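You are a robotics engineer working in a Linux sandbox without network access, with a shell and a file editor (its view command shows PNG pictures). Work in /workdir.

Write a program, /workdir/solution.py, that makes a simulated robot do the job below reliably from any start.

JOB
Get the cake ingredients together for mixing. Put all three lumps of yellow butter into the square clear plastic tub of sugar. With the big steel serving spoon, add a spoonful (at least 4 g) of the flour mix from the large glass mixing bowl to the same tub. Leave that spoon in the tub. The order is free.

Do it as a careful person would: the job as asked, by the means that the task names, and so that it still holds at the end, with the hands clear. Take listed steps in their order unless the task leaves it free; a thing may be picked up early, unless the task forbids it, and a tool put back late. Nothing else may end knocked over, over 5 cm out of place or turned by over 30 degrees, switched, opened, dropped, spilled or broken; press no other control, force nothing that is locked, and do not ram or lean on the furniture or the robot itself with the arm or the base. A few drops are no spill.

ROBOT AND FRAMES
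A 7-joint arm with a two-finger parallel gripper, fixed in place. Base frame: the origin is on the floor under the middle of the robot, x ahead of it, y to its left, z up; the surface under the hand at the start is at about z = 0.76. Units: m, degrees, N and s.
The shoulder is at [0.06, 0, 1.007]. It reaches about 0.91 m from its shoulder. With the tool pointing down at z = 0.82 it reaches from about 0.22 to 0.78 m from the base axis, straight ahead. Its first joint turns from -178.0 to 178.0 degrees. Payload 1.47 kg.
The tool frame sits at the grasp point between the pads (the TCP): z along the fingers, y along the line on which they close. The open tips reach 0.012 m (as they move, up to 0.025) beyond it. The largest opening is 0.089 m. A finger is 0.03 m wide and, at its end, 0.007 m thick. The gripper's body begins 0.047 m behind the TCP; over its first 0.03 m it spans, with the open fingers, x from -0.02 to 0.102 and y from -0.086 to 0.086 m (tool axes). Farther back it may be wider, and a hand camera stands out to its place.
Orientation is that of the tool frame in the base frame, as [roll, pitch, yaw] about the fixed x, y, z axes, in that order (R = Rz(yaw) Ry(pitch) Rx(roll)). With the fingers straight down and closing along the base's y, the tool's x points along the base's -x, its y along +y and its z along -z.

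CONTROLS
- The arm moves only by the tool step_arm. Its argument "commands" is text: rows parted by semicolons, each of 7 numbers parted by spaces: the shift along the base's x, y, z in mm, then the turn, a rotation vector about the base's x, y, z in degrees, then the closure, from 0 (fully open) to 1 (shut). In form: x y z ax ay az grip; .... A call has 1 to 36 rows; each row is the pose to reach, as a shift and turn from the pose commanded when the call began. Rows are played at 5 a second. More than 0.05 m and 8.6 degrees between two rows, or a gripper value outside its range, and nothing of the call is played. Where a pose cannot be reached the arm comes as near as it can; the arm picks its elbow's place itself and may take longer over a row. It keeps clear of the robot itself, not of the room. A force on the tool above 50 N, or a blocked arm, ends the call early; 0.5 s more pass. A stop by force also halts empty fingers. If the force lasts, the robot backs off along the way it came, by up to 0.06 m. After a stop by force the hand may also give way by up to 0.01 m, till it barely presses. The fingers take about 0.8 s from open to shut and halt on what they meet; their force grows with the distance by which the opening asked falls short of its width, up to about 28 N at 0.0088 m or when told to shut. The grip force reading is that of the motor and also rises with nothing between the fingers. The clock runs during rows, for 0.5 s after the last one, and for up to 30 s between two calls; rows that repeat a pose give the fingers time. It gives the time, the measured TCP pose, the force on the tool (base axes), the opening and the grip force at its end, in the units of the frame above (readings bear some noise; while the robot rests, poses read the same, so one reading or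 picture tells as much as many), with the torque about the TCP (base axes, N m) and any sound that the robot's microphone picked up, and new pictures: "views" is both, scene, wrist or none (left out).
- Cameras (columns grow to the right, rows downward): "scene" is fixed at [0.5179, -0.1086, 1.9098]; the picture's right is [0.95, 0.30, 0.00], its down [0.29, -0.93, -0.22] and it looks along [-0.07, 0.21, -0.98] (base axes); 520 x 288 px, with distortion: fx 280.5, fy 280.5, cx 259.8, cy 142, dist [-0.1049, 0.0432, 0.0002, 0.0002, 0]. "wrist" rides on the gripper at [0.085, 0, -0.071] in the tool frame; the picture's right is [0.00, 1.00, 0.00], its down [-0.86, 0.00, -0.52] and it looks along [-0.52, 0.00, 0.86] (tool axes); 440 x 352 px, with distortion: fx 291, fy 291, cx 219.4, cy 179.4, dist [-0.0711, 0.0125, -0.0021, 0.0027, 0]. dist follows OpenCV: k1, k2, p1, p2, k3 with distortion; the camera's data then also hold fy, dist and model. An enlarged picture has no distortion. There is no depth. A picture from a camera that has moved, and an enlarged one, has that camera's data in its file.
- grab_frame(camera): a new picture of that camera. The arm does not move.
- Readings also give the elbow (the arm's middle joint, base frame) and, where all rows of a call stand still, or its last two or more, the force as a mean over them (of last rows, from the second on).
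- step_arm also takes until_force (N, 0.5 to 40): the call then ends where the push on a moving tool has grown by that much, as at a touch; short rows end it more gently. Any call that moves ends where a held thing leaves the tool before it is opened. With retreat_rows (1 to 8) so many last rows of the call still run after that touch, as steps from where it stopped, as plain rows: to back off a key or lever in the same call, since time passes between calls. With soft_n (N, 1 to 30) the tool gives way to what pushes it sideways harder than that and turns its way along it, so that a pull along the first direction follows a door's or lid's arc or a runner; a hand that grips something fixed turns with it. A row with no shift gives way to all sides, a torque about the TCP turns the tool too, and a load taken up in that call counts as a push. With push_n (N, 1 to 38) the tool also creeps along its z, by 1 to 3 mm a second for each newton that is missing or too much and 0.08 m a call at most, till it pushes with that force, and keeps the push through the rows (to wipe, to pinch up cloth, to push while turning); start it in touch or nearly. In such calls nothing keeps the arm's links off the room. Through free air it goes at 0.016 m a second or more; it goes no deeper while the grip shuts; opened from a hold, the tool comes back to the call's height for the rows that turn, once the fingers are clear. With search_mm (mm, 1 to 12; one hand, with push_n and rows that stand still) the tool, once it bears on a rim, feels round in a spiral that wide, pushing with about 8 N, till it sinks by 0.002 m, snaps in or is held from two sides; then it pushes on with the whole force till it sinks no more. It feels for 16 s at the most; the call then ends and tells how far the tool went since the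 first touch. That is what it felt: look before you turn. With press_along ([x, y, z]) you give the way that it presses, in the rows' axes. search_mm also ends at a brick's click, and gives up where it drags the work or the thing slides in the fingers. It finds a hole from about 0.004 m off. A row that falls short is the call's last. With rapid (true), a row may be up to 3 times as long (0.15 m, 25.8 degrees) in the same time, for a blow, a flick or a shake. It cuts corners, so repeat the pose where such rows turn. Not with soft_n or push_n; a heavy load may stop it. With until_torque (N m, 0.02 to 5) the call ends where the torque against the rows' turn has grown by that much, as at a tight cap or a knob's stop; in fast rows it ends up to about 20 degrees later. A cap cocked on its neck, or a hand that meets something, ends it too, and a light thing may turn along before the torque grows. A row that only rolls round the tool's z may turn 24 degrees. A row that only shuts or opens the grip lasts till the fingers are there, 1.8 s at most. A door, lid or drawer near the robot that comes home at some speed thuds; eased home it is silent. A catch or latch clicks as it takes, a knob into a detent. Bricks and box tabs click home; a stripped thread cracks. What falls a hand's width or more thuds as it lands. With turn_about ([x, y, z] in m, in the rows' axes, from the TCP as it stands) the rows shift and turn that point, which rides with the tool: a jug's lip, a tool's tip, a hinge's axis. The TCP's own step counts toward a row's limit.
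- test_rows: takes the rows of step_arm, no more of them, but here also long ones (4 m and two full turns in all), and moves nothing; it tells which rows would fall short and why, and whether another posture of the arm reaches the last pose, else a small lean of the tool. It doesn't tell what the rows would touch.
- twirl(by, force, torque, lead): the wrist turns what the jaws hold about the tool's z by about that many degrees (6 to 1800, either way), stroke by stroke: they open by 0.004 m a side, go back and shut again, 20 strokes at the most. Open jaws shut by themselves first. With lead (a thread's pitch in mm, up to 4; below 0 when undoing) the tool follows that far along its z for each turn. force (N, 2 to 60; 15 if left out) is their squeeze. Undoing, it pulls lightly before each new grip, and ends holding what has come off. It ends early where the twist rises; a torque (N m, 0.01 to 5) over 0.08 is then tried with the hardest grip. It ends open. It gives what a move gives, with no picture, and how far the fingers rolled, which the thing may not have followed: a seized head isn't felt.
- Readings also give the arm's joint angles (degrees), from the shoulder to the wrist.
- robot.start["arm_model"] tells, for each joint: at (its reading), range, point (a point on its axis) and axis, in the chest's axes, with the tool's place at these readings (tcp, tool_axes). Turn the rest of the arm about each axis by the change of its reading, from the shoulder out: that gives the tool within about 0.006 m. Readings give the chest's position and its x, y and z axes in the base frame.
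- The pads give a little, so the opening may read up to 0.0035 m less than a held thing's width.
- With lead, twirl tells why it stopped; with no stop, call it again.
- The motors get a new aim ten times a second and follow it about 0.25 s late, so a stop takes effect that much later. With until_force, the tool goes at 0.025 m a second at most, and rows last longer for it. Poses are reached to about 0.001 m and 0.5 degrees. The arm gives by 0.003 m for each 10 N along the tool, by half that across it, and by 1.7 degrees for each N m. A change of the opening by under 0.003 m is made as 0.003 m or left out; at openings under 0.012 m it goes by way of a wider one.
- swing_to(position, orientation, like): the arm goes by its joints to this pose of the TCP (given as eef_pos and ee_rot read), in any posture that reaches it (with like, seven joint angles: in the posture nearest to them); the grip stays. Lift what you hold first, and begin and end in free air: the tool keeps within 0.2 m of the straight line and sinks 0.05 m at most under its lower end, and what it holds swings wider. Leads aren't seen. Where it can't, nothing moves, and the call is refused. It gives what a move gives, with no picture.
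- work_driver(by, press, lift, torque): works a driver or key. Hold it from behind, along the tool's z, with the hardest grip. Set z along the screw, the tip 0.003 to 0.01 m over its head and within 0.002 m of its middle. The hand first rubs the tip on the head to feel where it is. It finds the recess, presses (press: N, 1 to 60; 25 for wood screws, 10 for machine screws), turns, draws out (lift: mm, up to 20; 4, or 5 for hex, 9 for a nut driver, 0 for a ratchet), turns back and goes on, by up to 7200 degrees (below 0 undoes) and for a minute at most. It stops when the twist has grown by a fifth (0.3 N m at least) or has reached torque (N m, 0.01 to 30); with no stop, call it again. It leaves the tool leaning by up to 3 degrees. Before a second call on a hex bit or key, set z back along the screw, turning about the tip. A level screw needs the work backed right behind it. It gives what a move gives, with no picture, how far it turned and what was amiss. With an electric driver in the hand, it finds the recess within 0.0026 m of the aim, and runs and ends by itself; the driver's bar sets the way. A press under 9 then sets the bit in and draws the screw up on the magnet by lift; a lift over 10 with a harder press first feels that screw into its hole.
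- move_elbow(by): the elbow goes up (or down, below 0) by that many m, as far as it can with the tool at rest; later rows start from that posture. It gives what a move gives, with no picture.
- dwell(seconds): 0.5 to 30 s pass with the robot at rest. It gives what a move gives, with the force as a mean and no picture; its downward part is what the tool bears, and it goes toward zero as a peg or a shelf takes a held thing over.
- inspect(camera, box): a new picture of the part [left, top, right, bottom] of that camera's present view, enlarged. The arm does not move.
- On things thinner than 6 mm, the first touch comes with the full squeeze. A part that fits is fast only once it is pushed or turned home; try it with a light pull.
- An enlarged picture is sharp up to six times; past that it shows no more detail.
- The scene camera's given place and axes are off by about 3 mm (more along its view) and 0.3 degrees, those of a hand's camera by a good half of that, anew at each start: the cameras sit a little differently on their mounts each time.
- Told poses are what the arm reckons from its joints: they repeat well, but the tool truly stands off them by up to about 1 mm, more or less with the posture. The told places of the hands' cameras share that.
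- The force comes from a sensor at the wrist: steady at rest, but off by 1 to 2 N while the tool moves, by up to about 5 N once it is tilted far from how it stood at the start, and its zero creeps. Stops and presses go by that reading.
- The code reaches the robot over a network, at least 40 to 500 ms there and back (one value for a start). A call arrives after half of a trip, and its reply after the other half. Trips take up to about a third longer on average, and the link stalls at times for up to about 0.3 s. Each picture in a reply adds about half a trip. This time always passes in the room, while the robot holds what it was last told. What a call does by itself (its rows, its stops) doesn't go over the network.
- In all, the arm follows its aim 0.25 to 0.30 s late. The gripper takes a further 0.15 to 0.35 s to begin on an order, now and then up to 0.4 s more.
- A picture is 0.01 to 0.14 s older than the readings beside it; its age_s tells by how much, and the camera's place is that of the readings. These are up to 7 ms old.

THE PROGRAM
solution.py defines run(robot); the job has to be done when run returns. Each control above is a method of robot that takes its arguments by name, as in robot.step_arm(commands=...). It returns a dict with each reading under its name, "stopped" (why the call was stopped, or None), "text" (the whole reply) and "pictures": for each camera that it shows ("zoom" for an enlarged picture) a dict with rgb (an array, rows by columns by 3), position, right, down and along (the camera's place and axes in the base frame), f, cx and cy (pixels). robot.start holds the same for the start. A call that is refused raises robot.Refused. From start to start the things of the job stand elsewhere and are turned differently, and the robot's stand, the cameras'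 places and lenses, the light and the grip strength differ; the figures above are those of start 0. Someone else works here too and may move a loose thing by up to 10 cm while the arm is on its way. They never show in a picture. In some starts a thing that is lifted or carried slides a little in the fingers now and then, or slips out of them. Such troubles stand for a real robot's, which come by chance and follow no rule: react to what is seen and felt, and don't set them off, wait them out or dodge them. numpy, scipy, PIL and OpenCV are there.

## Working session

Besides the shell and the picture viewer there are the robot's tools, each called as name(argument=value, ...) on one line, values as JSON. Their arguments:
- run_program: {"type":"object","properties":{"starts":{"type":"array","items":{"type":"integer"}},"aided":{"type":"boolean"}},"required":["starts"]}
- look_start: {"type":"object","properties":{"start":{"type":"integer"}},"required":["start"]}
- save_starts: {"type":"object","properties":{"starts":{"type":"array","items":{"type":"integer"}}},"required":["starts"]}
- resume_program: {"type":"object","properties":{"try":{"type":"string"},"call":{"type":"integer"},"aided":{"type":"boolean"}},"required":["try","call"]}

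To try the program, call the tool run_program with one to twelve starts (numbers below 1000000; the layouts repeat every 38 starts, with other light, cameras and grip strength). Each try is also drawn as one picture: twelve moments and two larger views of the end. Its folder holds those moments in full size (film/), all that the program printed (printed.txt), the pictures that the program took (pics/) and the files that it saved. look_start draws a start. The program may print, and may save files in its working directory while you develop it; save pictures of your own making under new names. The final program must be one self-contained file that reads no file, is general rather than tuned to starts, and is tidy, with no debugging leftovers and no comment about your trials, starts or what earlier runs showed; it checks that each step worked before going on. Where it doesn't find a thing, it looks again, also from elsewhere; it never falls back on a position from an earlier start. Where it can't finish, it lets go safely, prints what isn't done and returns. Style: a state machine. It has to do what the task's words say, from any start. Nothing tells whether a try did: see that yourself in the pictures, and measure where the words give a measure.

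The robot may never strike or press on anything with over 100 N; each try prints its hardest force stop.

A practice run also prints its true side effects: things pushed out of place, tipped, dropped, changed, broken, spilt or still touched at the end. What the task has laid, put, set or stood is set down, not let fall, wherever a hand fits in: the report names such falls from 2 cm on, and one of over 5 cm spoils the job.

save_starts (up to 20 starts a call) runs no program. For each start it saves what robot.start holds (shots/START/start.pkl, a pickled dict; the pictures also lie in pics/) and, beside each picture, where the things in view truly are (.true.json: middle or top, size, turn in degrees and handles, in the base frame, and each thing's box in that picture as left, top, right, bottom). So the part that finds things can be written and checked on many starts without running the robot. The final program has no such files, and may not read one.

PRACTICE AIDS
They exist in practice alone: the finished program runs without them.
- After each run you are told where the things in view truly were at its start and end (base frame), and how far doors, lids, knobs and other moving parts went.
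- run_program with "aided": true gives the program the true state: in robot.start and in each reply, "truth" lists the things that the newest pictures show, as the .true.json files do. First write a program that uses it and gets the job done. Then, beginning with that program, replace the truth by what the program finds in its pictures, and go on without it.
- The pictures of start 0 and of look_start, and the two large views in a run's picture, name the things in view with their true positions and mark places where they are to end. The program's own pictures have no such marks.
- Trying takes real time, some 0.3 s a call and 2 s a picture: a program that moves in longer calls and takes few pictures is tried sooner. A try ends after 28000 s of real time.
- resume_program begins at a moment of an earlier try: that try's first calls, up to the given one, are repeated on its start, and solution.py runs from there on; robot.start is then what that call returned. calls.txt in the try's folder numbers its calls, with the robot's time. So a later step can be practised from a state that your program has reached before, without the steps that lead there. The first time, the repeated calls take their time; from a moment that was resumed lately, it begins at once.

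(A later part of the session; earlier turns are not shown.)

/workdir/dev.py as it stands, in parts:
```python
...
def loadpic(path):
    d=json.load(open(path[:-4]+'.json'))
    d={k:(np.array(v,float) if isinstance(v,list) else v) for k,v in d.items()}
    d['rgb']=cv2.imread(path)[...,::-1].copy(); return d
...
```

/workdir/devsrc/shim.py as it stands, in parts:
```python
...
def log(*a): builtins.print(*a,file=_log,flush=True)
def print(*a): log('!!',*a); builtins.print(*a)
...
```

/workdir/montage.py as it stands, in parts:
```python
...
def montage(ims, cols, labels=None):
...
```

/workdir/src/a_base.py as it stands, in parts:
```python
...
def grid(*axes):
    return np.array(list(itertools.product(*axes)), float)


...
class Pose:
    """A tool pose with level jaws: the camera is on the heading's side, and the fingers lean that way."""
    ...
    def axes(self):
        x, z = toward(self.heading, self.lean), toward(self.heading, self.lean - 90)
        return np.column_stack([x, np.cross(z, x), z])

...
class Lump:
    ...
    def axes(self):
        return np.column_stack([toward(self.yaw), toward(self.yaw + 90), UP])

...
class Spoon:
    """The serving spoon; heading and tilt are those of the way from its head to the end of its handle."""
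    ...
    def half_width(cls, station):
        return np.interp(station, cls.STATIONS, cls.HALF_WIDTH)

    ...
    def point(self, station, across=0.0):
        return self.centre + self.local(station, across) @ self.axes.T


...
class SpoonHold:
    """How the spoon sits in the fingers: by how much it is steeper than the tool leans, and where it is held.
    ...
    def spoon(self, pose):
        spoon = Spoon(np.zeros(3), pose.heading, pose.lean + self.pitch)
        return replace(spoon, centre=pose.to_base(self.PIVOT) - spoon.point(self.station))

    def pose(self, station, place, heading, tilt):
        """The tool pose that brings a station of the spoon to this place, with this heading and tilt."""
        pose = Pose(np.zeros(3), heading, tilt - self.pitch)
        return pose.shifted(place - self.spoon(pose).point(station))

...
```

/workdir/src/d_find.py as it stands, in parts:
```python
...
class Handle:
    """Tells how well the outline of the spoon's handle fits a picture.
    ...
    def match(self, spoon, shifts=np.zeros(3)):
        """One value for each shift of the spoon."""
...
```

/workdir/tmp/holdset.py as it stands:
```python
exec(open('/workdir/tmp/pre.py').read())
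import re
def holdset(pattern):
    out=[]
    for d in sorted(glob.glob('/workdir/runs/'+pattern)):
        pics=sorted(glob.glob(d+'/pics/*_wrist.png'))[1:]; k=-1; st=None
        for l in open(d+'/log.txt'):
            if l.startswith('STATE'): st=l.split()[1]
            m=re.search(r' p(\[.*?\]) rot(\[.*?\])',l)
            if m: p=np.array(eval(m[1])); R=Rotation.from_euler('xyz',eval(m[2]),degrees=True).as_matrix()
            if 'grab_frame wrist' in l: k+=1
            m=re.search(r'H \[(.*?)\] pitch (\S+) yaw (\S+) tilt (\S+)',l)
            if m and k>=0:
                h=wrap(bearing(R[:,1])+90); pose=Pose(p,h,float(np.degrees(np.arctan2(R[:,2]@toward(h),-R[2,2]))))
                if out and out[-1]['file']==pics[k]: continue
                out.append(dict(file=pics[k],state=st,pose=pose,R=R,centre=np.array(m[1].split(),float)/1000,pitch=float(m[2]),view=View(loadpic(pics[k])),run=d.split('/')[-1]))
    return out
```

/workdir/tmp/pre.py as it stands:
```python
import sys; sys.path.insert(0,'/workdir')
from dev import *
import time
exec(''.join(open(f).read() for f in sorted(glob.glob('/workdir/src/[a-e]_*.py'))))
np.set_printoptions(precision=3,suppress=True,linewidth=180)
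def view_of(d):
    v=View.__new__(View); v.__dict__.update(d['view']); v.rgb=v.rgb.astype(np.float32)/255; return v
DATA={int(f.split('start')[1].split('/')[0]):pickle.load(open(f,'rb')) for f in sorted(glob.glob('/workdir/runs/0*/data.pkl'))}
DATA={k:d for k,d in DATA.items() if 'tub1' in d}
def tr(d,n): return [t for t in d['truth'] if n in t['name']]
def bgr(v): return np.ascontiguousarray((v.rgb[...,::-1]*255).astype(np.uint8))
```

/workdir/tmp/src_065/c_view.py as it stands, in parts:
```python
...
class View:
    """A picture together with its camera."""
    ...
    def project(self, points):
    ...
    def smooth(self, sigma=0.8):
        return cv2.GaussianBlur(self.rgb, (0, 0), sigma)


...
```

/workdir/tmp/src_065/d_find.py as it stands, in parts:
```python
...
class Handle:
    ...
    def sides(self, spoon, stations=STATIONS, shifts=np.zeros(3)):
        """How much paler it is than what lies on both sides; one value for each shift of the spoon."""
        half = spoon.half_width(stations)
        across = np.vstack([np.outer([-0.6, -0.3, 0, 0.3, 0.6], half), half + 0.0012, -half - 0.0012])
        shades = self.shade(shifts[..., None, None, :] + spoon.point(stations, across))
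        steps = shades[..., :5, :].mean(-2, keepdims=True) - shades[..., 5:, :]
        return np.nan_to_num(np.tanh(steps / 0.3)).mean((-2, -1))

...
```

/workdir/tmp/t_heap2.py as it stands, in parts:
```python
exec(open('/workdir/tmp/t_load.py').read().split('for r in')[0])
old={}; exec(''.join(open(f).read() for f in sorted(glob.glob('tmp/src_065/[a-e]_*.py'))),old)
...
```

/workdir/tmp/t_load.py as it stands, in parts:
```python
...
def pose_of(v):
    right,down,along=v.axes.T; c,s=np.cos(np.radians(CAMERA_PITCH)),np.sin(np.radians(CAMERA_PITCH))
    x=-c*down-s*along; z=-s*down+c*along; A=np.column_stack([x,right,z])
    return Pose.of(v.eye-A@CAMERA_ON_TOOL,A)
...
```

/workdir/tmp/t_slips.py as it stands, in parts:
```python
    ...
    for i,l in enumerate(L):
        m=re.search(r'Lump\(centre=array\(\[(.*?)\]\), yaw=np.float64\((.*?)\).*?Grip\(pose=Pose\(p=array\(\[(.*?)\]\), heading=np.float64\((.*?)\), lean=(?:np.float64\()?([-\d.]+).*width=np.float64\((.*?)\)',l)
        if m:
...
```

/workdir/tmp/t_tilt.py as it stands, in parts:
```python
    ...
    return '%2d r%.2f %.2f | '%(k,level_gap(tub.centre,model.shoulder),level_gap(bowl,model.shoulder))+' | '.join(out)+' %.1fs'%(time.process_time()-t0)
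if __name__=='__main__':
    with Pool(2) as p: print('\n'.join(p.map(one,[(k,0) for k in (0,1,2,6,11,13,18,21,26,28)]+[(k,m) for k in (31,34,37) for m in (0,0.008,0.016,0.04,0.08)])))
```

```bash
cd /workdir; cat > tmp/t_hold.py <<'E'
exec(open('/workdir/tmp/holdset.py').read())
S=holdset('0[23]*')+holdset('066*')
S=[s for s in S if s['state'] in ('scoop','level_spoon','carry_spoon','pour')]
print(len(S))
import collections
print(collections.Counter(int(s['pitch']//5*5) for s in S))
for s in S:
    if s['pitch']>24: print(s['file'][14:],s['state'],s['pitch'],s['centre'], SpoonHold(s['pitch']).spoon(Pose(np.zeros(3),0.)).centre*[1,1,-1])
E
python tmp/t_hold.py; head -12 tmp/t_load.py; for r in 062_start246 063_start259 066_start276; do grep -v "grab_frame\|inspect" runs/$r/log.txt | sed 's/np.float64//g' | cut -c1-200 | grep -B3 -A5 "STATE refill" | head -12; done
```

```text
exec(open('/workdir/tmp/pre.py').read())
import re
# wrist pictures with the spoon held: the tool pose follows from the camera's
def pose_of(v):
    right,down,along=v.axes.T; c,s=np.cos(np.radians(CAMERA_PITCH)),np.sin(np.radians(CAMERA_PITCH))
    x=-c*down-s*along; z=-s*down+c*along; A=np.column_stack([x,right,z])
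    return Pose.of(v.eye-A@CAMERA_ON_TOOL,A)
for r in sorted(glob.glob('runs/06[23]_start*')):
    fs=sorted(glob.glob(r+'/pics/*wrist.png'))[-5:-1]; out=[]
    for f in fs:
        p=loadpic(f); o=[]
        for d in (0,1.8):
STATE level_spoon cpu 107.3
  282 step_arm t574.0 p[0.6713, -0.1713, 0.9761] rot[-179.9, 10.4, -45.7] F[0.2, 0.0, -0.3] gap 0.0092 sq 27.1 ask 0.0000 q[-16, 49, -5, 43, 9, 98, 27] 
   -> SpoonHold(pitch=(12.0))
STATE refill cpu 108.4
  284 step_arm t579.9 p[0.6536, -0.2022, 0.9508] rot[-179.6, -39.9, -91.4] F[0.3, 0.5, 0.1] gap 0.0092 sq 26.7 ask 0.0000 q[14, 30, -27, 90, -31, 60, 98] 
  285 step_arm t582.7 p[0.6538, -0.1842, 0.9135] rot[-179.6, -39.9, -91.5] F[0.5, 0.0, 1.6] gap 0.0092 sq 26.5 ask 0.0000 q[16, 33, -26, 93, -31, 57, 102] stopped in row 8: the force on the tool chang
  286 step_arm t584.1 p[0.6541, -0.185, 0.9238] rot[179.8, -39.9, -91.1] F[0.2, -0.2, 0.0] gap 0.0092 sq 26.8 ask 0.0000 q[16, 32, -26, 92, -31, 59, 101] 
  287 step_arm t586.3 p[0.655, -0.157, 0.9136] rot[179.9, -21.9, -91.1] F[0.2, -0.9, 0.2] gap 0.0092 sq 26.8 ask 0.0000 q[7, 30, -19, 90, -14, 59, 89] 
  288 step_arm t587.6 p[0.6553, -0.1575, 0.9111] rot[179.9, -21.9, -91.1] F[0.3, -0.8, 0.1] gap 0.0092 sq 26.8 ask 0.0000 q[7, 30, -19, 90, -14, 59, 89] stopped in row 3: the force on the tool changed
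   -> SpoonHold(pitch=(30.5))
STATE level_spoon cpu 81.7
   -> SpoonHold(pitch=(30.5))
STATE refill cpu 84.0
  191 step_arm t407.6 p[0.5822, 0.4419, 0.9569] rot[-179.9, -22.0, -33.0] F[0.4, 0.0, -0.6] gap 0.0076 sq 22.8 ask 0.0000 q[55, 43, -14, 62, -13, 72, 82] 
  192 step_arm t411.4 p[0.5552, 0.4599, 0.8882] rot[-179.9, -21.8, -33.0] F[0.4, -0.2, 0.5] gap 0.0076 sq 22.9 ask 0.0000 q[60, 44, -16, 71, -12, 63, 86] 
  193 step_arm t413.5 p[0.5472, 0.466, 0.8691] rot[-179.7, -6.9, -32.8] F[-0.1, -0.2, 0.2] gap 0.0076 sq 22.7 ask 0.0000 q[51, 46, -9, 68, -1, 65, 78] stopped in row 7: the force on the tool changed b
  194 step_arm t414.9 p[0.547, 0.466, 0.869] rot[-179.8, -7.4, -32.8] F[0.2, 0.4, -0.5] gap 0.03 sq 0.0 ask 0.0300 q[52, 46, -9, 68, -1, 65, 79] 
  195 step_arm t417.1 p[0.5439, 0.4683, 0.9187] rot[-179.8, -7.4, -32.8] F[0.2, -0.3, -0.4] gap 0.03 sq 0.0 ask 0.0300 q[52, 44, -9, 63, -1, 72, 78] 
     T piece [0.477, 0.194, 0.793] y-32.0 t79 | tub [0.492, 0.192, 0.831] y-125.0 t0 | piece [0.524, 0.204, 0.812] y94.0 t57 | piece [0.497, 0.164, 0.796] y21.0 t55 | spoon [0.672, -0.106, 0.95] y100.
     H [ 8.9  0.2 25.4] pitch 72 yaw 0 tilt 62 | believed [ 3.5  0.  15.1] SpoonHold(pitch=(11.5))
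   -> SpoonHold(pitch=(11.5))
STATE refill cpu 56.1
  174 step_arm t374.6 p[0.7147, -0.1009, 0.95] rot[-179.9, -40.4, -81.7] F[0.0, 2.5, -0.2] gap 0.0084 sq 23.9 ask 0.0000 q[24, 39, -31, 79, -24, 62, 93] 
  175 step_arm t377.2 p[0.7121, -0.0861, 0.9179] rot[-179.9, -40.3, -81.7] F[0.2, 0.1, -0.6] gap 0.0084 sq 24.1 ask 0.0000 q[26, 41, -30, 81, -24, 60, 96] stopped in row 7: the force on the tool chang
  176 step_arm t378.7 p[0.7124, -0.0872, 0.9281] rot[179.8, -40.7, -81.5] F[0.5, 0.0, -1.2] gap 0.0084 sq 23.6 ask 0.0000 q[26, 41, -30, 80, -24, 61, 96] 
  177 step_arm t381.1 p[0.7072, -0.0555, 0.9182] rot[180.0, -22.7, -81.7] F[0.5, -0.5, -1.1] gap 0.0084 sq 23.9 ask 0.0000 q[18, 38, -22, 78, -10, 63, 86] 
  178 step_arm t383.2 p[0.7084, -0.055, 0.8979] rot[180.0, -22.6, -81.7] F[0.2, 0.1, 0.2] gap 0.0084 sq 24.4 ask 0.0000 q[18, 39, -22, 80, -10, 61, 87] stopped in row 5: the force on the tool changed Traceback (most recent call last):
  File "/workdir/tmp/t_hold.py", line 2, in <module>
    S=holdset('0[23]*')+holdset('066*')
      ~~~~~~~^^^^^^^^^^
  File "<string>", line 7, in holdset
FileNotFoundError: [Errno 2] No such file or directory: '/workdir/runs/025_start107/log.txt'
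```

```bash
cd /workdir; sed -i "s#for d in sorted(glob.glob('/workdir/runs/'+pattern)):#for d in sorted(f[:-8] for f in glob.glob('/workdir/runs/'+pattern+'/log.txt')):#" tmp/holdset.py; python tmp/t_hold.py; grep -h "     H " runs/066*/log.txt | cut -c1-150
```

```text
397
Counter({5: 229, 10: 97, 15: 24, 0: 17, 30: 7, 20: 7, 40: 4, 25: 3, 35: 3, 55: 2, 70: 2, 60: 1, 65: 1})
020_start17/pics/014_wrist.png scoop 44.0 [-0.006 -0.     0.034] [0.011 0.    0.021]
020_start17/pics/019_wrist.png scoop 44.0 [-0.006  0.     0.041] [0.011 0.    0.021]
020_start17/pics/022_wrist.png level_spoon 62.0 [0.003 0.    0.048] [0.016 0.    0.023]
020_start17/pics/028_wrist.png scoop 58.0 [0.004 0.    0.042] [0.015 0.    0.023]
020_start17/pics/033_wrist.png scoop 59.0 [0.005 0.001 0.041] [0.015 0.    0.023]
020_start17/pics/036_wrist.png level_spoon 70.0 [ 0.01  -0.     0.042] [0.018 0.    0.023]
020_start5/pics/016_wrist.png scoop 25.0 [-0.012 -0.001  0.018] [0.006 0.    0.018]
020_start5/pics/020_wrist.png level_spoon 28.0 [-0.011  0.     0.02 ] [0.007 0.    0.019]
020_start5/pics/022_wrist.png carry_spoon 28.0 [-0.011 -0.001  0.019] [0.007 0.    0.019]
020_start5/pics/029_wrist.png level_spoon 30.0 [-0.009 -0.001  0.021] [0.007 0.    0.019]
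020_start5/pics/032_wrist.png carry_spoon 30.0 [-0.01  -0.001  0.021] [0.007 0.    0.019]
020_start5/pics/039_wrist.png level_spoon 30.0 [-0.009 -0.001  0.02 ] [0.007 0.    0.019]
020_start5/pics/042_wrist.png carry_spoon 34.0 [-0.008 -0.001  0.021] [0.008 0.    0.02 ]
020_start5/pics/049_wrist.png level_spoon 34.0 [-0.007 -0.001  0.021] [0.008 0.    0.02 ]
020_start5/pics/052_wrist.png carry_spoon 34.0 [-0.007 -0.001  0.021] [0.008 0.    0.02 ]
020_start5/pics/059_wrist.png level_spoon 35.0 [-0.007 -0.001  0.021] [0.008 0.    0.02 ]
020_start5/pics/062_wrist.png carry_spoon 34.0 [-0.007 -0.001  0.021] [0.008 0.    0.02 ]
020_start5/pics/069_wrist.png level_spoon 38.0 [-0.006 -0.001  0.022] [0.009 0.    0.021]
020_start5/pics/075_wrist.png scoop 37.0 [-0.005  0.     0.021] [0.009 0.    0.02 ]
020_start5/pics/080_wrist.png scoop 40.0 [-0.004 -0.001  0.022] [0.01  0.    0.021]
020_start5/pics/086_wrist.png scoop 40.0 [-0.004  0.     0.024] [0.01  0.    0.021]
030_start125/pics/161_wrist.png level_spoon 66.0 [ 0.004 -0.001  0.03 ] [0.017 0.    0.023]
066_start276/pics/207_wrist.png level_spoon 72.0 [0.009 0.    0.025] [0.019 0.    0.023]
     H [ 3.   0.3 12.3] pitch 14 yaw 0 tilt 13 | believed [ 2.7  0.  13.7] SpoonHold(pitch=6)
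     H [ 8.9  0.2 25.4] pitch 72 yaw 0 tilt 62 | believed [ 3.5  0.  15.1] SpoonHold(pitch=np.float64(11.5))
     H [ 7.4  0.2 11.2] pitch 8 yaw 0 tilt 7 | believed [ 2.7  0.  13.7] SpoonHold(pitch=6)
     H [ 6.4 -0.3 11.6] pitch 8 yaw 0 tilt 4 | believed [ 2.8  0.  13.8] SpoonHold(pitch=np.float64(6.5))
     H [ 4.9  0.2 12.7] pitch 10 yaw 0 tilt 6 | believed [ 2.8  0.  13.8] SpoonHold(pitch=np.float64(6.5))
     H [ 5.4  0.1 11.7] pitch 10 yaw -0 tilt 63 | believed [ 2.9 -0.  14.1] SpoonHold(pitch=np.float64(7.5))
     H [ 4.9  0.6 14.2] pitch 7 yaw 1 tilt 6 | believed [ 2.7 -0.  13.7] SpoonHold(pitch=6)
     H [ 5.1  0.5 14.3] pitch 10 yaw -0 tilt 3 | believed [ 3.1 -0.  14.5] SpoonHold(pitch=np.float64(9.0))
     H [ 4.5  0.9 14.2] pitch 10 yaw -0 tilt 3 | believed [ 3.1 -0.  14.4] SpoonHold(pitch=np.float64(8.5))
     H [ 5.   0.1 14.5] pitch 5 yaw -0 tilt 57 | believed [ 3.  -0.  14.2] SpoonHold(pitch=np.float64(8.0))
```

```bash
cd /workdir; cat > tmp/t_hold.py <<'E'
exec(open('/workdir/tmp/holdset.py').read())
fs=['020_start17/pics/014','020_start17/pics/022','020_start17/pics/028','020_start17/pics/036','020_start5/pics/020','020_start5/pics/080','030_start125/pics/161','066_start276/pics/207','068_start5/pics/022','069_start0/pics/022','068_start31/pics/020','068_start31/pics/052']
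cv2.imwrite('tmp/m.png',montage([cv2.imread(f'runs/{f}_wrist.png') for f in fs],4,fs))
E
python tmp/t_hold.py
```

```text
(no output)
```

View /workdir/tmp/m.png

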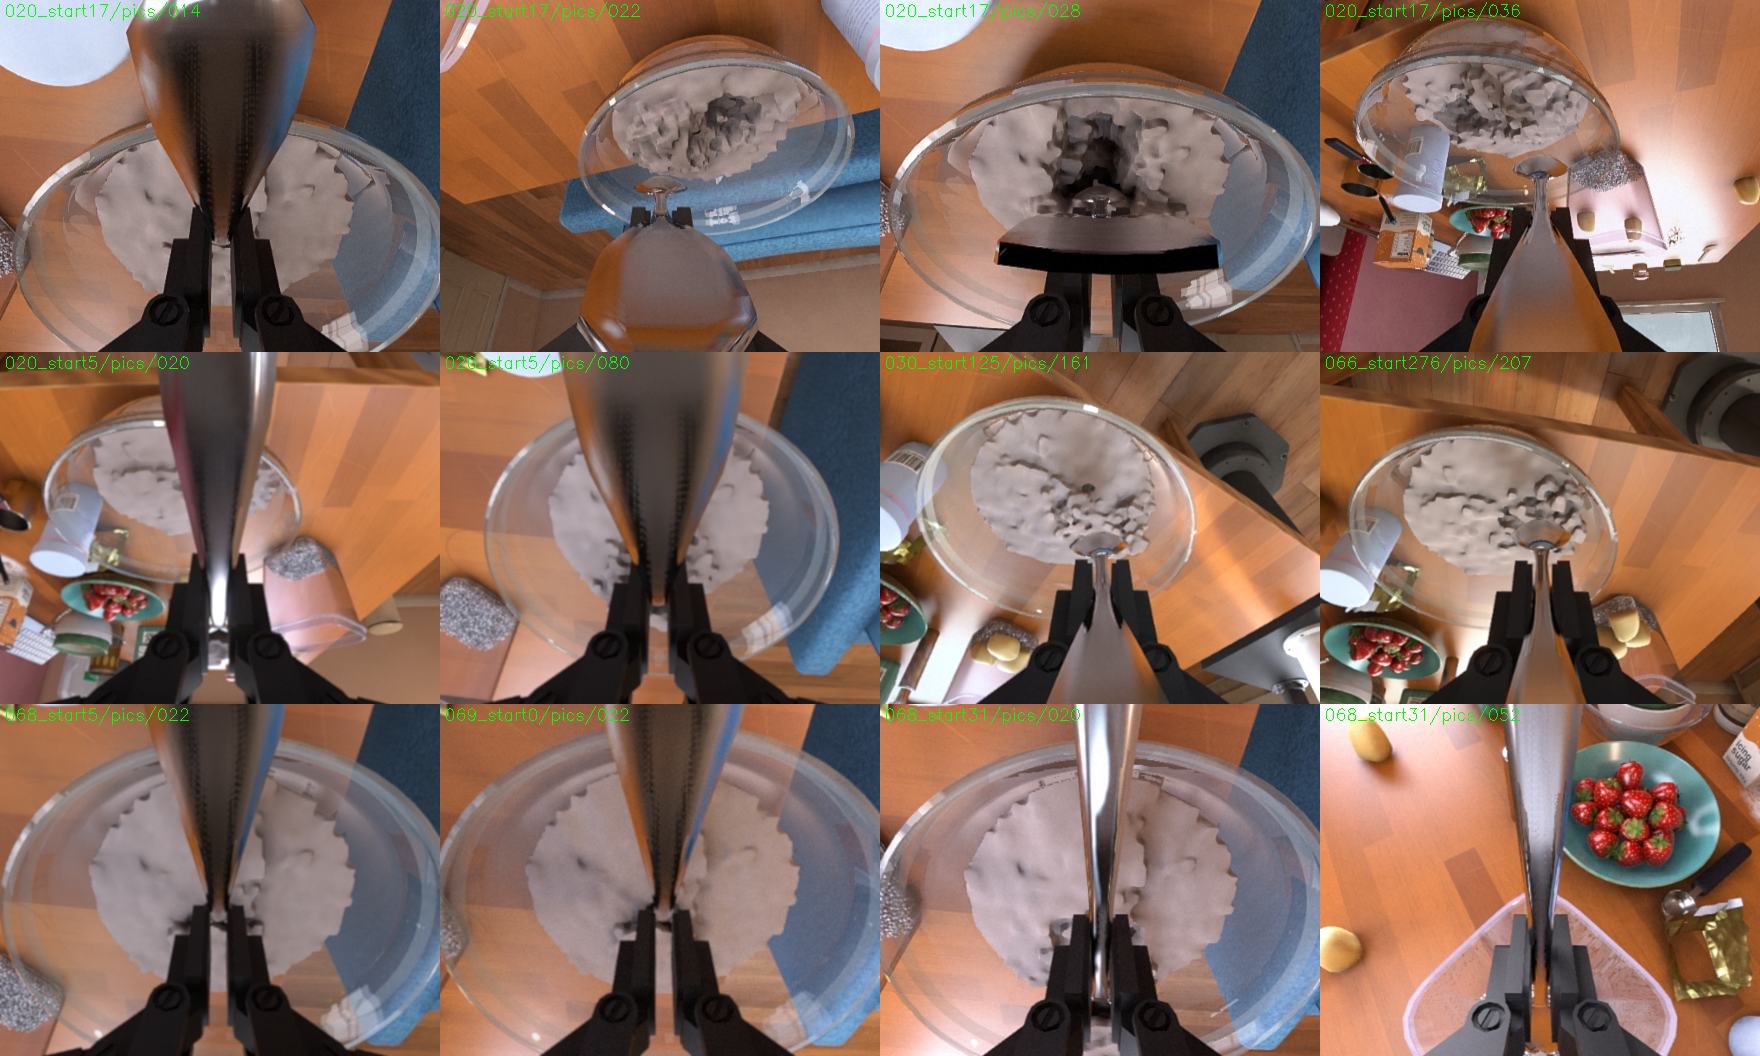

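```bash
cd /workdir; cat > tmp/t_hold.py <<'E'
exec(open('/workdir/tmp/holdset.py').read())
exec(open('/workdir/tmp/t_load.py').read().split('for r in')[0].split('import re')[1])
from multiprocessing import Pool
S=holdset('0[23]*')+holdset('066*')
S=[s for s in S if s['state'] in ('scoop','level_spoon','carry_spoon','pour')]
S=[s for i,s in enumerate(S) if s['pitch']>22 or i%3==0]
for f in ('068_start5/pics/022','069_start0/pics/022'):
    v=View(loadpic(f'runs/{f}_wrist.png')); S.append(dict(file='/workdir/runs/'+f,view=v,pose=pose_of(v),pitch=99,centre=np.zeros(3)))
def find_swivel(view,pose,hold):
    handle=Handle(view); shifts=grid(np.arange(-0.012,0.005,0.004),(-0.001,0,0.001),np.arange(-0.004,0.025,0.003))
    best=[]
    for pitch in range(-6,77,2):
        sc=handle.match(replace(hold,pitch=pitch).spoon(pose),shifts@pose.axes.T)-(shifts**2).sum(-1)/0.1**2
        best.append((sc.max(),pitch,shifts[sc.argmax()]))
    return max(best,key=lambda b:b[0])
def one(i):
    s=S[i]; t=time.process_time(); s['view'].matrix[1,2]-=1.8
    return find_swivel(s['view'],s['pose'],SpoonHold(6.0))+(time.process_time()-t,)
if __name__=='__main__':
    with Pool(2) as p: R=p.map(one,range(len(S)))
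    e=np.array([r[1]-s['pitch'] for r,s in zip(R,S)])[:-2]; print(len(e),np.percentile(e,[0,5,25,50,75,95,100]),R[0][3])
    for r,s in zip(R,S):
        if s['pitch']>22 or abs(r[1]-s['pitch'])>9: print(s['file'][14:34],s['pitch'],r[1],'%.2f'%r[0],r[2])
E
python tmp/t_hold.py
```

```text
149 [-15.   -6.    3.    8.   29.   49.6  61. ] 1.622436315
020_start13/pics/015 10.0 22 0.29 [-0.008  0.001 -0.001]
020_start13/pics/024 11.0 64 0.22 [ 0.004 -0.001  0.011]
020_start15/pics/022 9.0 44 0.29 [-0.008 -0.001 -0.004]
020_start17/pics/014 44.0 46 0.28 [-0.004  0.     0.005]
020_start17/pics/019 44.0 50 0.23 [-0.012  0.001  0.02 ]
020_start17/pics/022 62.0 56 0.31 [-0.004  0.     0.02 ]
020_start17/pics/028 58.0 58 0.20 [-0.004 -0.001  0.005]
020_start17/pics/033 59.0 48 0.23 [0.    0.001 0.008]
020_start17/pics/036 70.0 60 0.25 [0.    0.    0.002]
020_start28/pics/020 18.0 40 0.28 [-0.012  0.001 -0.001]
020_start31/pics/015 6.0 20 0.29 [-0.008 -0.001 -0.001]
020_start34/pics/022 8.0 44 0.25 [-0.012  0.     0.002]
020_start34/pics/039 9.0 46 0.25 [-0.004  0.    -0.004]
020_start34/pics/069 8.0 46 0.27 [-0.004  0.    -0.004]
020_start34/pics/098 9.0 46 0.26 [-0.004  0.    -0.004]
020_start34/pics/125 8.0 42 0.25 [-0.008 -0.001 -0.004]
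020_start34/pics/152 8.0 42 0.24 [-0.012  0.    -0.001]
020_start34/pics/163 7.0 18 0.25 [ 0.     0.001 -0.004]
020_start37/pics/021 7.0 36 0.21 [-0.012  0.    -0.004]
020_start5/pics/016_ 25.0 32 0.29 [ 0.    -0.001 -0.004]
020_start5/pics/020_ 28.0 32 0.28 [-0.008 -0.001  0.005]
020_start5/pics/022_ 28.0 50 0.24 [-0.012 -0.001  0.011]
020_start5/pics/029_ 30.0 38 0.28 [-0.008 -0.001  0.008]
020_start5/pics/032_ 30.0 50 0.25 [-0.012 -0.001  0.008]
020_start5/pics/039_ 30.0 36 0.27 [-0.008 -0.001  0.005]
020_start5/pics/042_ 34.0 50 0.24 [-0.012 -0.001  0.008]
020_start5/pics/049_ 34.0 36 0.24 [-0.012  0.001 -0.001]
020_start5/pics/052_ 34.0 50 0.23 [-0.012 -0.001  0.008]
020_start5/pics/059_ 35.0 36 0.23 [-0.012  0.001 -0.001]
020_start5/pics/062_ 34.0 50 0.23 [-0.012 -0.001  0.011]
020_start5/pics/069_ 38.0 40 0.25 [-0.008  0.001 -0.004]
020_start5/pics/075_ 37.0 46 0.28 [-0.008 -0.001  0.002]
020_start5/pics/080_ 40.0 48 0.27 [-0.004 -0.001 -0.001]
020_start5/pics/086_ 40.0 48 0.30 [-0.008 -0.001  0.002]
021_start17/pics/017 8.0 52 0.23 [-0.012  0.001  0.008]
021_start28/pics/027 6.0 16 0.23 [ 0.     0.    -0.004]
021_start5/pics/020_ 12.0 24 0.32 [ 0.    -0.001  0.005]
023_start31/pics/037 7.0 52 0.27 [-0.004  0.    -0.004]
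023_start5/pics/017_ 23.0 30 0.32 [ 0.    -0.001  0.008]
024_start103/pics/15 8.0 50 0.27 [-0.012 -0.001  0.005]
024_start103/pics/16 10.0 58 0.28 [-0.004  0.     0.023]
024_start105/pics/16 8.0 54 0.27 [-0.012  0.     0.011]
024_start107/pics/45 18.0 54 0.28 [-0.012  0.001  0.014]
024_start96/pics/154 9.0 32 0.29 [ 0.004 -0.001  0.008]
024_start97/pics/147 8.0 60 0.29 [ 0.    -0.001  0.023]
024_start99/pics/127 7.0 18 0.29 [-0.012 -0.001  0.008]
027_start0/pics/022_ 9.0 52 0.26 [-0.012 -0.001  0.02 ]
027_start103/pics/02 15.0 34 0.25 [-0.004  0.001  0.011]
027_start3/pics/021_ 10.0 44 0.27 [-0.004  0.001 -0.004]
027_start34/pics/022 13.0 58 0.25 [-0.004 -0.001  0.023]
027_start4/pics/022_ 8.0 58 0.28 [-0.004  0.     0.02 ]
027_start72/pics/022 14.0 56 0.26 [-0.008  0.    -0.001]
028_start104/pics/16 9.0 58 0.23 [-0.004  0.001  0.017]
028_start107/pics/15 8.0 18 0.31 [-0.012  0.     0.008]
028_start107/pics/16 7.0 50 0.23 [-0.012  0.001  0.005]
028_start108/pics/16 13.0 50 0.27 [-0.012  0.001  0.008]
028_start109/pics/15 12.0 54 0.25 [-0.008  0.001  0.017]
028_start110/pics/17 9.0 -6 0.27 [-0.012  0.001 -0.004]
028_start111/pics/25 13.0 50 0.27 [-0.012  0.     0.008]
028_start112/pics/17 17.0 28 0.27 [-0.004  0.    -0.001]
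028_start115/pics/17 8.0 58 0.26 [-0.004  0.001  0.023]
029_start107/pics/19 6.0 18 0.29 [-0.008  0.     0.002]
029_start113/pics/15 6.0 48 0.22 [-0.008  0.001 -0.001]
030_start117/pics/27 10.0 46 0.30 [-0.004 -0.001 -0.004]
030_start118/pics/16 14.0 52 0.26 [-0.012  0.001  0.008]
030_start119/pics/15 5.0 56 0.26 [-0.004 -0.001  0.023]
030_start121/pics/14 5.0 18 0.25 [-0.012 -0.001 -0.004]
030_start121/pics/15 6.0 64 0.27 [0.    0.001 0.023]
030_start122/pics/16 15.0 50 0.29 [-0.012 -0.001  0.008]
030_start124/pics/15 7.0 18 0.28 [-0.004  0.    -0.001]
030_start125/pics/16 66.0 66 0.29 [-0.004  0.001 -0.001]
030_start126/pics/17 8.0 20 0.29 [-0.008 -0.001  0.005]
031_start125/pics/04 11.0 72 0.26 [0.004 0.001 0.02 ]
031_start31/pics/044 4.0 20 0.22 [-0.008 -0.001 -0.004]
032_start129/pics/14 5.0 16 0.35 [-0.004 -0.001 -0.001]
032_start131/pics/16 6.0 58 0.28 [-0.008 -0.001  0.011]
032_start132/pics/17 8.0 22 0.29 [-0.008  0.001  0.002]
032_start134/pics/18 8.0 46 0.27 [-0.008 -0.001 -0.001]
032_start136/pics/21 9.0 58 0.31 [-0.004  0.     0.02 ]
032_start138/pics/19 9.0 20 0.27 [-0.004  0.001  0.008]
066_start276/pics/20 14.0 30 0.27 [0.    0.001 0.005]
066_start276/pics/20 72.0 72 0.29 [ 0.     0.001 -0.004]
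066_start276/pics/23 8.0 48 0.28 [-0.004  0.001 -0.004]
068_start5/pics/022 99 46 0.29 [ 0.004 -0.001  0.011]
069_start0/pics/022 99 44 0.31 [0.    0.001 0.014]
```

```bash
cd /workdir; cat > tmp/t_hold.py <<'E'
exec(open('/workdir/tmp/holdset.py').read())
exec(open('/workdir/tmp/t_load.py').read().split('for r in')[0].split('import re')[1])
from multiprocessing import Pool
S=holdset('0[23]*')+holdset('066*')
S=[s for s in S if s['state'] in ('scoop','level_spoon','carry_spoon')]
for f in ('068_start5/pics/022','069_start0/pics/022'):
    v=View(loadpic(f'runs/{f}_wrist.png')); S.append(dict(file='/workdir/runs/'+f,view=v,pose=pose_of(v),pitch=99,centre=np.zeros(3),state=''))
def scores(view,pose,hold):
    logs=np.log(view.smooth(0.8)+0.1)
    across,along=(np.linalg.norm(cv2.Sobel(logs,-1,*order),axis=-1)/8 for order in ((1,0),(0,1)))
    upright=np.tanh((across-along)/0.03)
    rows,stations=np.arange(0,170,2),np.arange(0.12,0,-0.002)
    pitches=np.arange(-8,45.); out=[]
    for pitch in pitches:
        spoon=replace(hold,pitch=pitch).spoon(pose); sides=[]
        for side in (-1,1):
            edge=view.project(spoon.point(stations,side*Spoon.half_width(stations)))
            columns=np.interp(rows,edge[:,1],edge[:,0])
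            at=columns+np.arange(-14,15)[:,None]
            sides.append(ndimage.map_coordinates(upright,np.broadcast_arrays(rows,at),order=1).mean(-1))
        out.append(ndimage.maximum_filter1d(np.minimum(ndimage.maximum_filter1d(sides[0],3),ndimage.maximum_filter1d(sides[1],3)),1).max())
    return pitches,np.array(out)
def one(i):
    s=S[i]; t=time.process_time(); s['view'].matrix[1,2]-=1.8
    p,sc=scores(s['view'],s['pose'],SpoonHold(6.0))
    return sc.max(),p[sc.argmax()],p[sc>0.8*sc.max()].max() if sc.max()>0 else 0,time.process_time()-t
if __name__=='__main__':
    with Pool(2) as p: R=p.map(one,range(len(S)))
    for c in (1,2):
        e=np.array([r[c]-s['pitch'] for r,s in zip(R,S) if s['pitch']<45]); print(len(e),np.percentile(e,[0,5,25,50,75,95,100]),R[0][3])
    print(np.percentile([r[0] for r,s in zip(R,S) if s['pitch']<45],[0,1,5,25,50]))
    for r,s in zip(R,S):
        if s['pitch']>22 or abs(r[2]-s['pitch'])>12 or r[0]<0.4: print(s['file'][14:38],s['state'],s['pitch'],r[1],r[2],'%.2f'%r[0])
E
python tmp/t_hold.py
```

```text
319 [-23. -19. -14.  -6.   5.  11.  15.] 0.074656413
319 [-6.  1.  6.  9. 11. 16. 18.] 0.074656413
[0.403 0.747 0.828 0.919 0.948]
020_start13/pics/015_wri scoop 10.0 -7.0 25.0 0.99
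020_start13/pics/017_wri level_spoon 9.0 10.0 24.0 0.99
020_start13/pics/020_wri carry_spoon 9.0 8.0 25.0 0.99
020_start15/pics/017_wri scoop 8.0 -4.0 24.0 0.99
020_start15/pics/020_wri level_spoon 8.0 19.0 25.0 0.97
020_start15/pics/022_wri carry_spoon 9.0 18.0 25.0 0.97
020_start17/pics/014_wri scoop 44.0 41.0 44.0 0.64
020_start17/pics/019_wri scoop 44.0 34.0 39.0 0.73
020_start17/pics/022_wri level_spoon 62.0 0.0 0.0 0.00
020_start17/pics/028_wri scoop 58.0 30.0 0 -0.01
020_start17/pics/033_wri scoop 59.0 41.0 41.0 0.01
020_start17/pics/036_wri level_spoon 70.0 39.0 0 -0.04
020_start28/pics/020_wri level_spoon 18.0 4.0 31.0 0.97
020_start31/pics/015_wri scoop 6.0 2.0 22.0 0.98
020_start31/pics/018_wri level_spoon 8.0 22.0 26.0 0.96
020_start31/pics/020_wri carry_spoon 8.0 1.0 22.0 0.99
020_start34/pics/017_wri scoop 8.0 -3.0 21.0 0.98
020_start34/pics/020_wri level_spoon 9.0 18.0 22.0 0.94
020_start34/pics/022_wri carry_spoon 8.0 19.0 23.0 0.95
020_start34/pics/029_wri level_spoon 9.0 18.0 22.0 0.94
020_start34/pics/032_wri carry_spoon 8.0 21.0 23.0 0.95
020_start34/pics/042_wri carry_spoon 7.0 20.0 23.0 0.95
020_start34/pics/049_wri level_spoon 8.0 17.0 21.0 0.93
020_start34/pics/052_wri carry_spoon 7.0 21.0 23.0 0.94
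020_start34/pics/059_wri level_spoon 9.0 18.0 22.0 0.93
020_start34/pics/062_wri carry_spoon 7.0 20.0 24.0 0.96
020_start34/pics/069_wri level_spoon 8.0 18.0 22.0 0.92
020_start34/pics/072_wri carry_spoon 8.0 18.0 23.0 0.95
020_start34/pics/079_wri level_spoon 9.0 18.0 22.0 0.93
020_start34/pics/082_wri carry_spoon 7.0 20.0 23.0 0.94
020_start34/pics/089_wri level_spoon 9.0 17.0 22.0 0.92
020_start34/pics/092_wri carry_spoon 7.0 19.0 23.0 0.96
020_start34/pics/098_wri level_spoon 9.0 18.0 22.0 0.94
020_start34/pics/101_wri carry_spoon 7.0 18.0 23.0 0.96
020_start34/pics/107_wri level_spoon 9.0 18.0 22.0 0.93
020_start34/pics/109_wri carry_spoon 7.0 19.0 24.0 0.95
020_start34/pics/116_wri level_spoon 8.0 18.0 22.0 0.93
020_start34/pics/118_wri carry_spoon 7.0 21.0 23.0 0.94
020_start34/pics/125_wri level_spoon 8.0 19.0 22.0 0.94
020_start34/pics/127_wri carry_spoon 7.0 18.0 24.0 0.96
020_start34/pics/134_wri level_spoon 8.0 19.0 22.0 0.93
020_start34/pics/136_wri carry_spoon 7.0 21.0 23.0 0.93
020_start34/pics/143_wri level_spoon 8.0 18.0 22.0 0.94
020_start34/pics/145_wri carry_spoon 7.0 22.0 24.0 0.94
020_start34/pics/152_wri level_spoon 8.0 19.0 23.0 0.93
020_start34/pics/154_wri carry_spoon 7.0 22.0 24.0 0.94
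020_start34/pics/161_wri level_spoon 8.0 18.0 22.0 0.93
020_start34/pics/163_wri carry_spoon 7.0 20.0 23.0 0.93
020_start37/pics/016_wri scoop 6.0 9.0 21.0 0.98
020_start37/pics/019_wri level_spoon 8.0 -4.0 21.0 0.98
020_start5/pics/016_wris scoop 25.0 13.0 30.0 0.99
020_start5/pics/020_wris level_spoon 28.0 31.0 32.0 0.85
020_start5/pics/022_wris carry_spoon 28.0 18.0 34.0 0.88
020_start5/pics/029_wris level_spoon 30.0 25.0 34.0 0.82
020_start5/pics/032_wris carry_spoon 30.0 25.0 36.0 0.81
020_start5/pics/039_wris level_spoon 30.0 24.0 35.0 0.82
020_start5/pics/042_wris carry_spoon 34.0 29.0 38.0 0.84
020_start5/pics/049_wris level_spoon 34.0 26.0 36.0 0.79
020_start5/pics/052_wris carry_spoon 34.0 29.0 38.0 0.84
020_start5/pics/059_wris level_spoon 35.0 25.0 37.0 0.80
020_start5/pics/062_wris carry_spoon 34.0 29.0 38.0 0.83
020_start5/pics/069_wris level_spoon 38.0 31.0 39.0 0.79
020_start5/pics/075_wris scoop 37.0 38.0 41.0 0.74
020_start5/pics/080_wris scoop 40.0 33.0 42.0 0.77
020_start5/pics/086_wris scoop 40.0 33.0 42.0 0.79
022_start17/pics/032_wri scoop 2.0 12.0 15.0 0.94
022_start17/pics/068_wri scoop 3.0 -4.0 17.0 0.91
022_start17/pics/071_wri level_spoon 5.0 18.0 22.0 0.92
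022_start17/pics/073_wri carry_spoon 6.0 20.0 23.0 0.93
023_start5/pics/017_wris scoop 23.0 1.0 24.0 0.95
027_start1/pics/022_wris carry_spoon 16.0 8.0 29.0 1.00
027_start69/pics/021_wri carry_spoon 6.0 0.0 19.0 0.91
028_start107/pics/160_wr carry_spoon 7.0 6.0 20.0 0.95
028_start114/pics/157_wr carry_spoon 8.0 4.0 21.0 0.84
030_start125/pics/161_wr level_spoon 66.0 44.0 0 -0.05
030_start128/pics/157_wr level_spoon 5.0 15.0 18.0 0.93
032_start129/pics/148_wr level_spoon 5.0 14.0 19.0 0.95
032_start129/pics/151_wr carry_spoon 5.0 14.0 19.0 0.94
032_start130/pics/191_wr carry_spoon 9.0 -8.0 23.0 0.95
035_start157/pics/157_wr level_spoon 11.0 -3.0 25.0 0.95
035_start157/pics/160_wr carry_spoon 11.0 -4.0 25.0 0.96
066_start276/pics/207_wr level_spoon 72.0 42.0 42.0 0.06
068_start5/pics/022  99 18.0 32.0 0.95
069_start0/pics/022  99 20.0 34.0 0.93
```

```bash
cd /workdir; ls; wc -l src/*.py devsrc/*.py; cat build.sh; cat tmp/ed.py
```

```text
__pycache__
build.sh
dev.py
devsrc
exp1.py
exp2.py
exp3.py
exp4.py
exp5.py
exp6.py
lib.py
log.txt
montage.py
pics
runs
shots
solution.py
src
start0
tmp
  335 src/a_base.py
  260 src/b_arm.py
  156 src/c_view.py
  313 src/d_find.py
  251 src/e_plan.py
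  425 src/f_job.py
   36 devsrc/collect.py
   20 devsrc/collect2.py
   31 devsrc/cram.py
   34 devsrc/drops.py
    6 devsrc/force_refill.py
   11 devsrc/resume_check.py
    8 devsrc/resume_lump.py
    7 devsrc/save_views.py
   42 devsrc/shim.py
    2 devsrc/spoon_only.py
    8 devsrc/weigh.py
   31 devsrc/weigh2.py
   24 devsrc/weigh3.py
 2000 total
#!/bin/bash
# build.sh [dev files...]: core pieces, then any dev pieces
cd /workdir
cat src/*.py "$@" | python3 -c "import sys; print(sys.stdin.read().rstrip())" > solution.py
python3 -m py_compile solution.py && wc -l solution.py
def sub(path, old, new):
    s=open(path).read(); assert s.count(old)==1,(path,old,s.count(old)); open(path,'w').write(s.replace(old,new))
def between(path, a, b, new):
    s=open(path).read(); i=s.index(a); j=s.index(b,i) if b else len(s); open(path,'w').write(s[:i]+new+s[j:])
A,B,C,D,P,J=['/workdir/src/'+n for n in ('a_base.py','b_arm.py','c_view.py','d_find.py','e_plan.py','f_job.py')]
```

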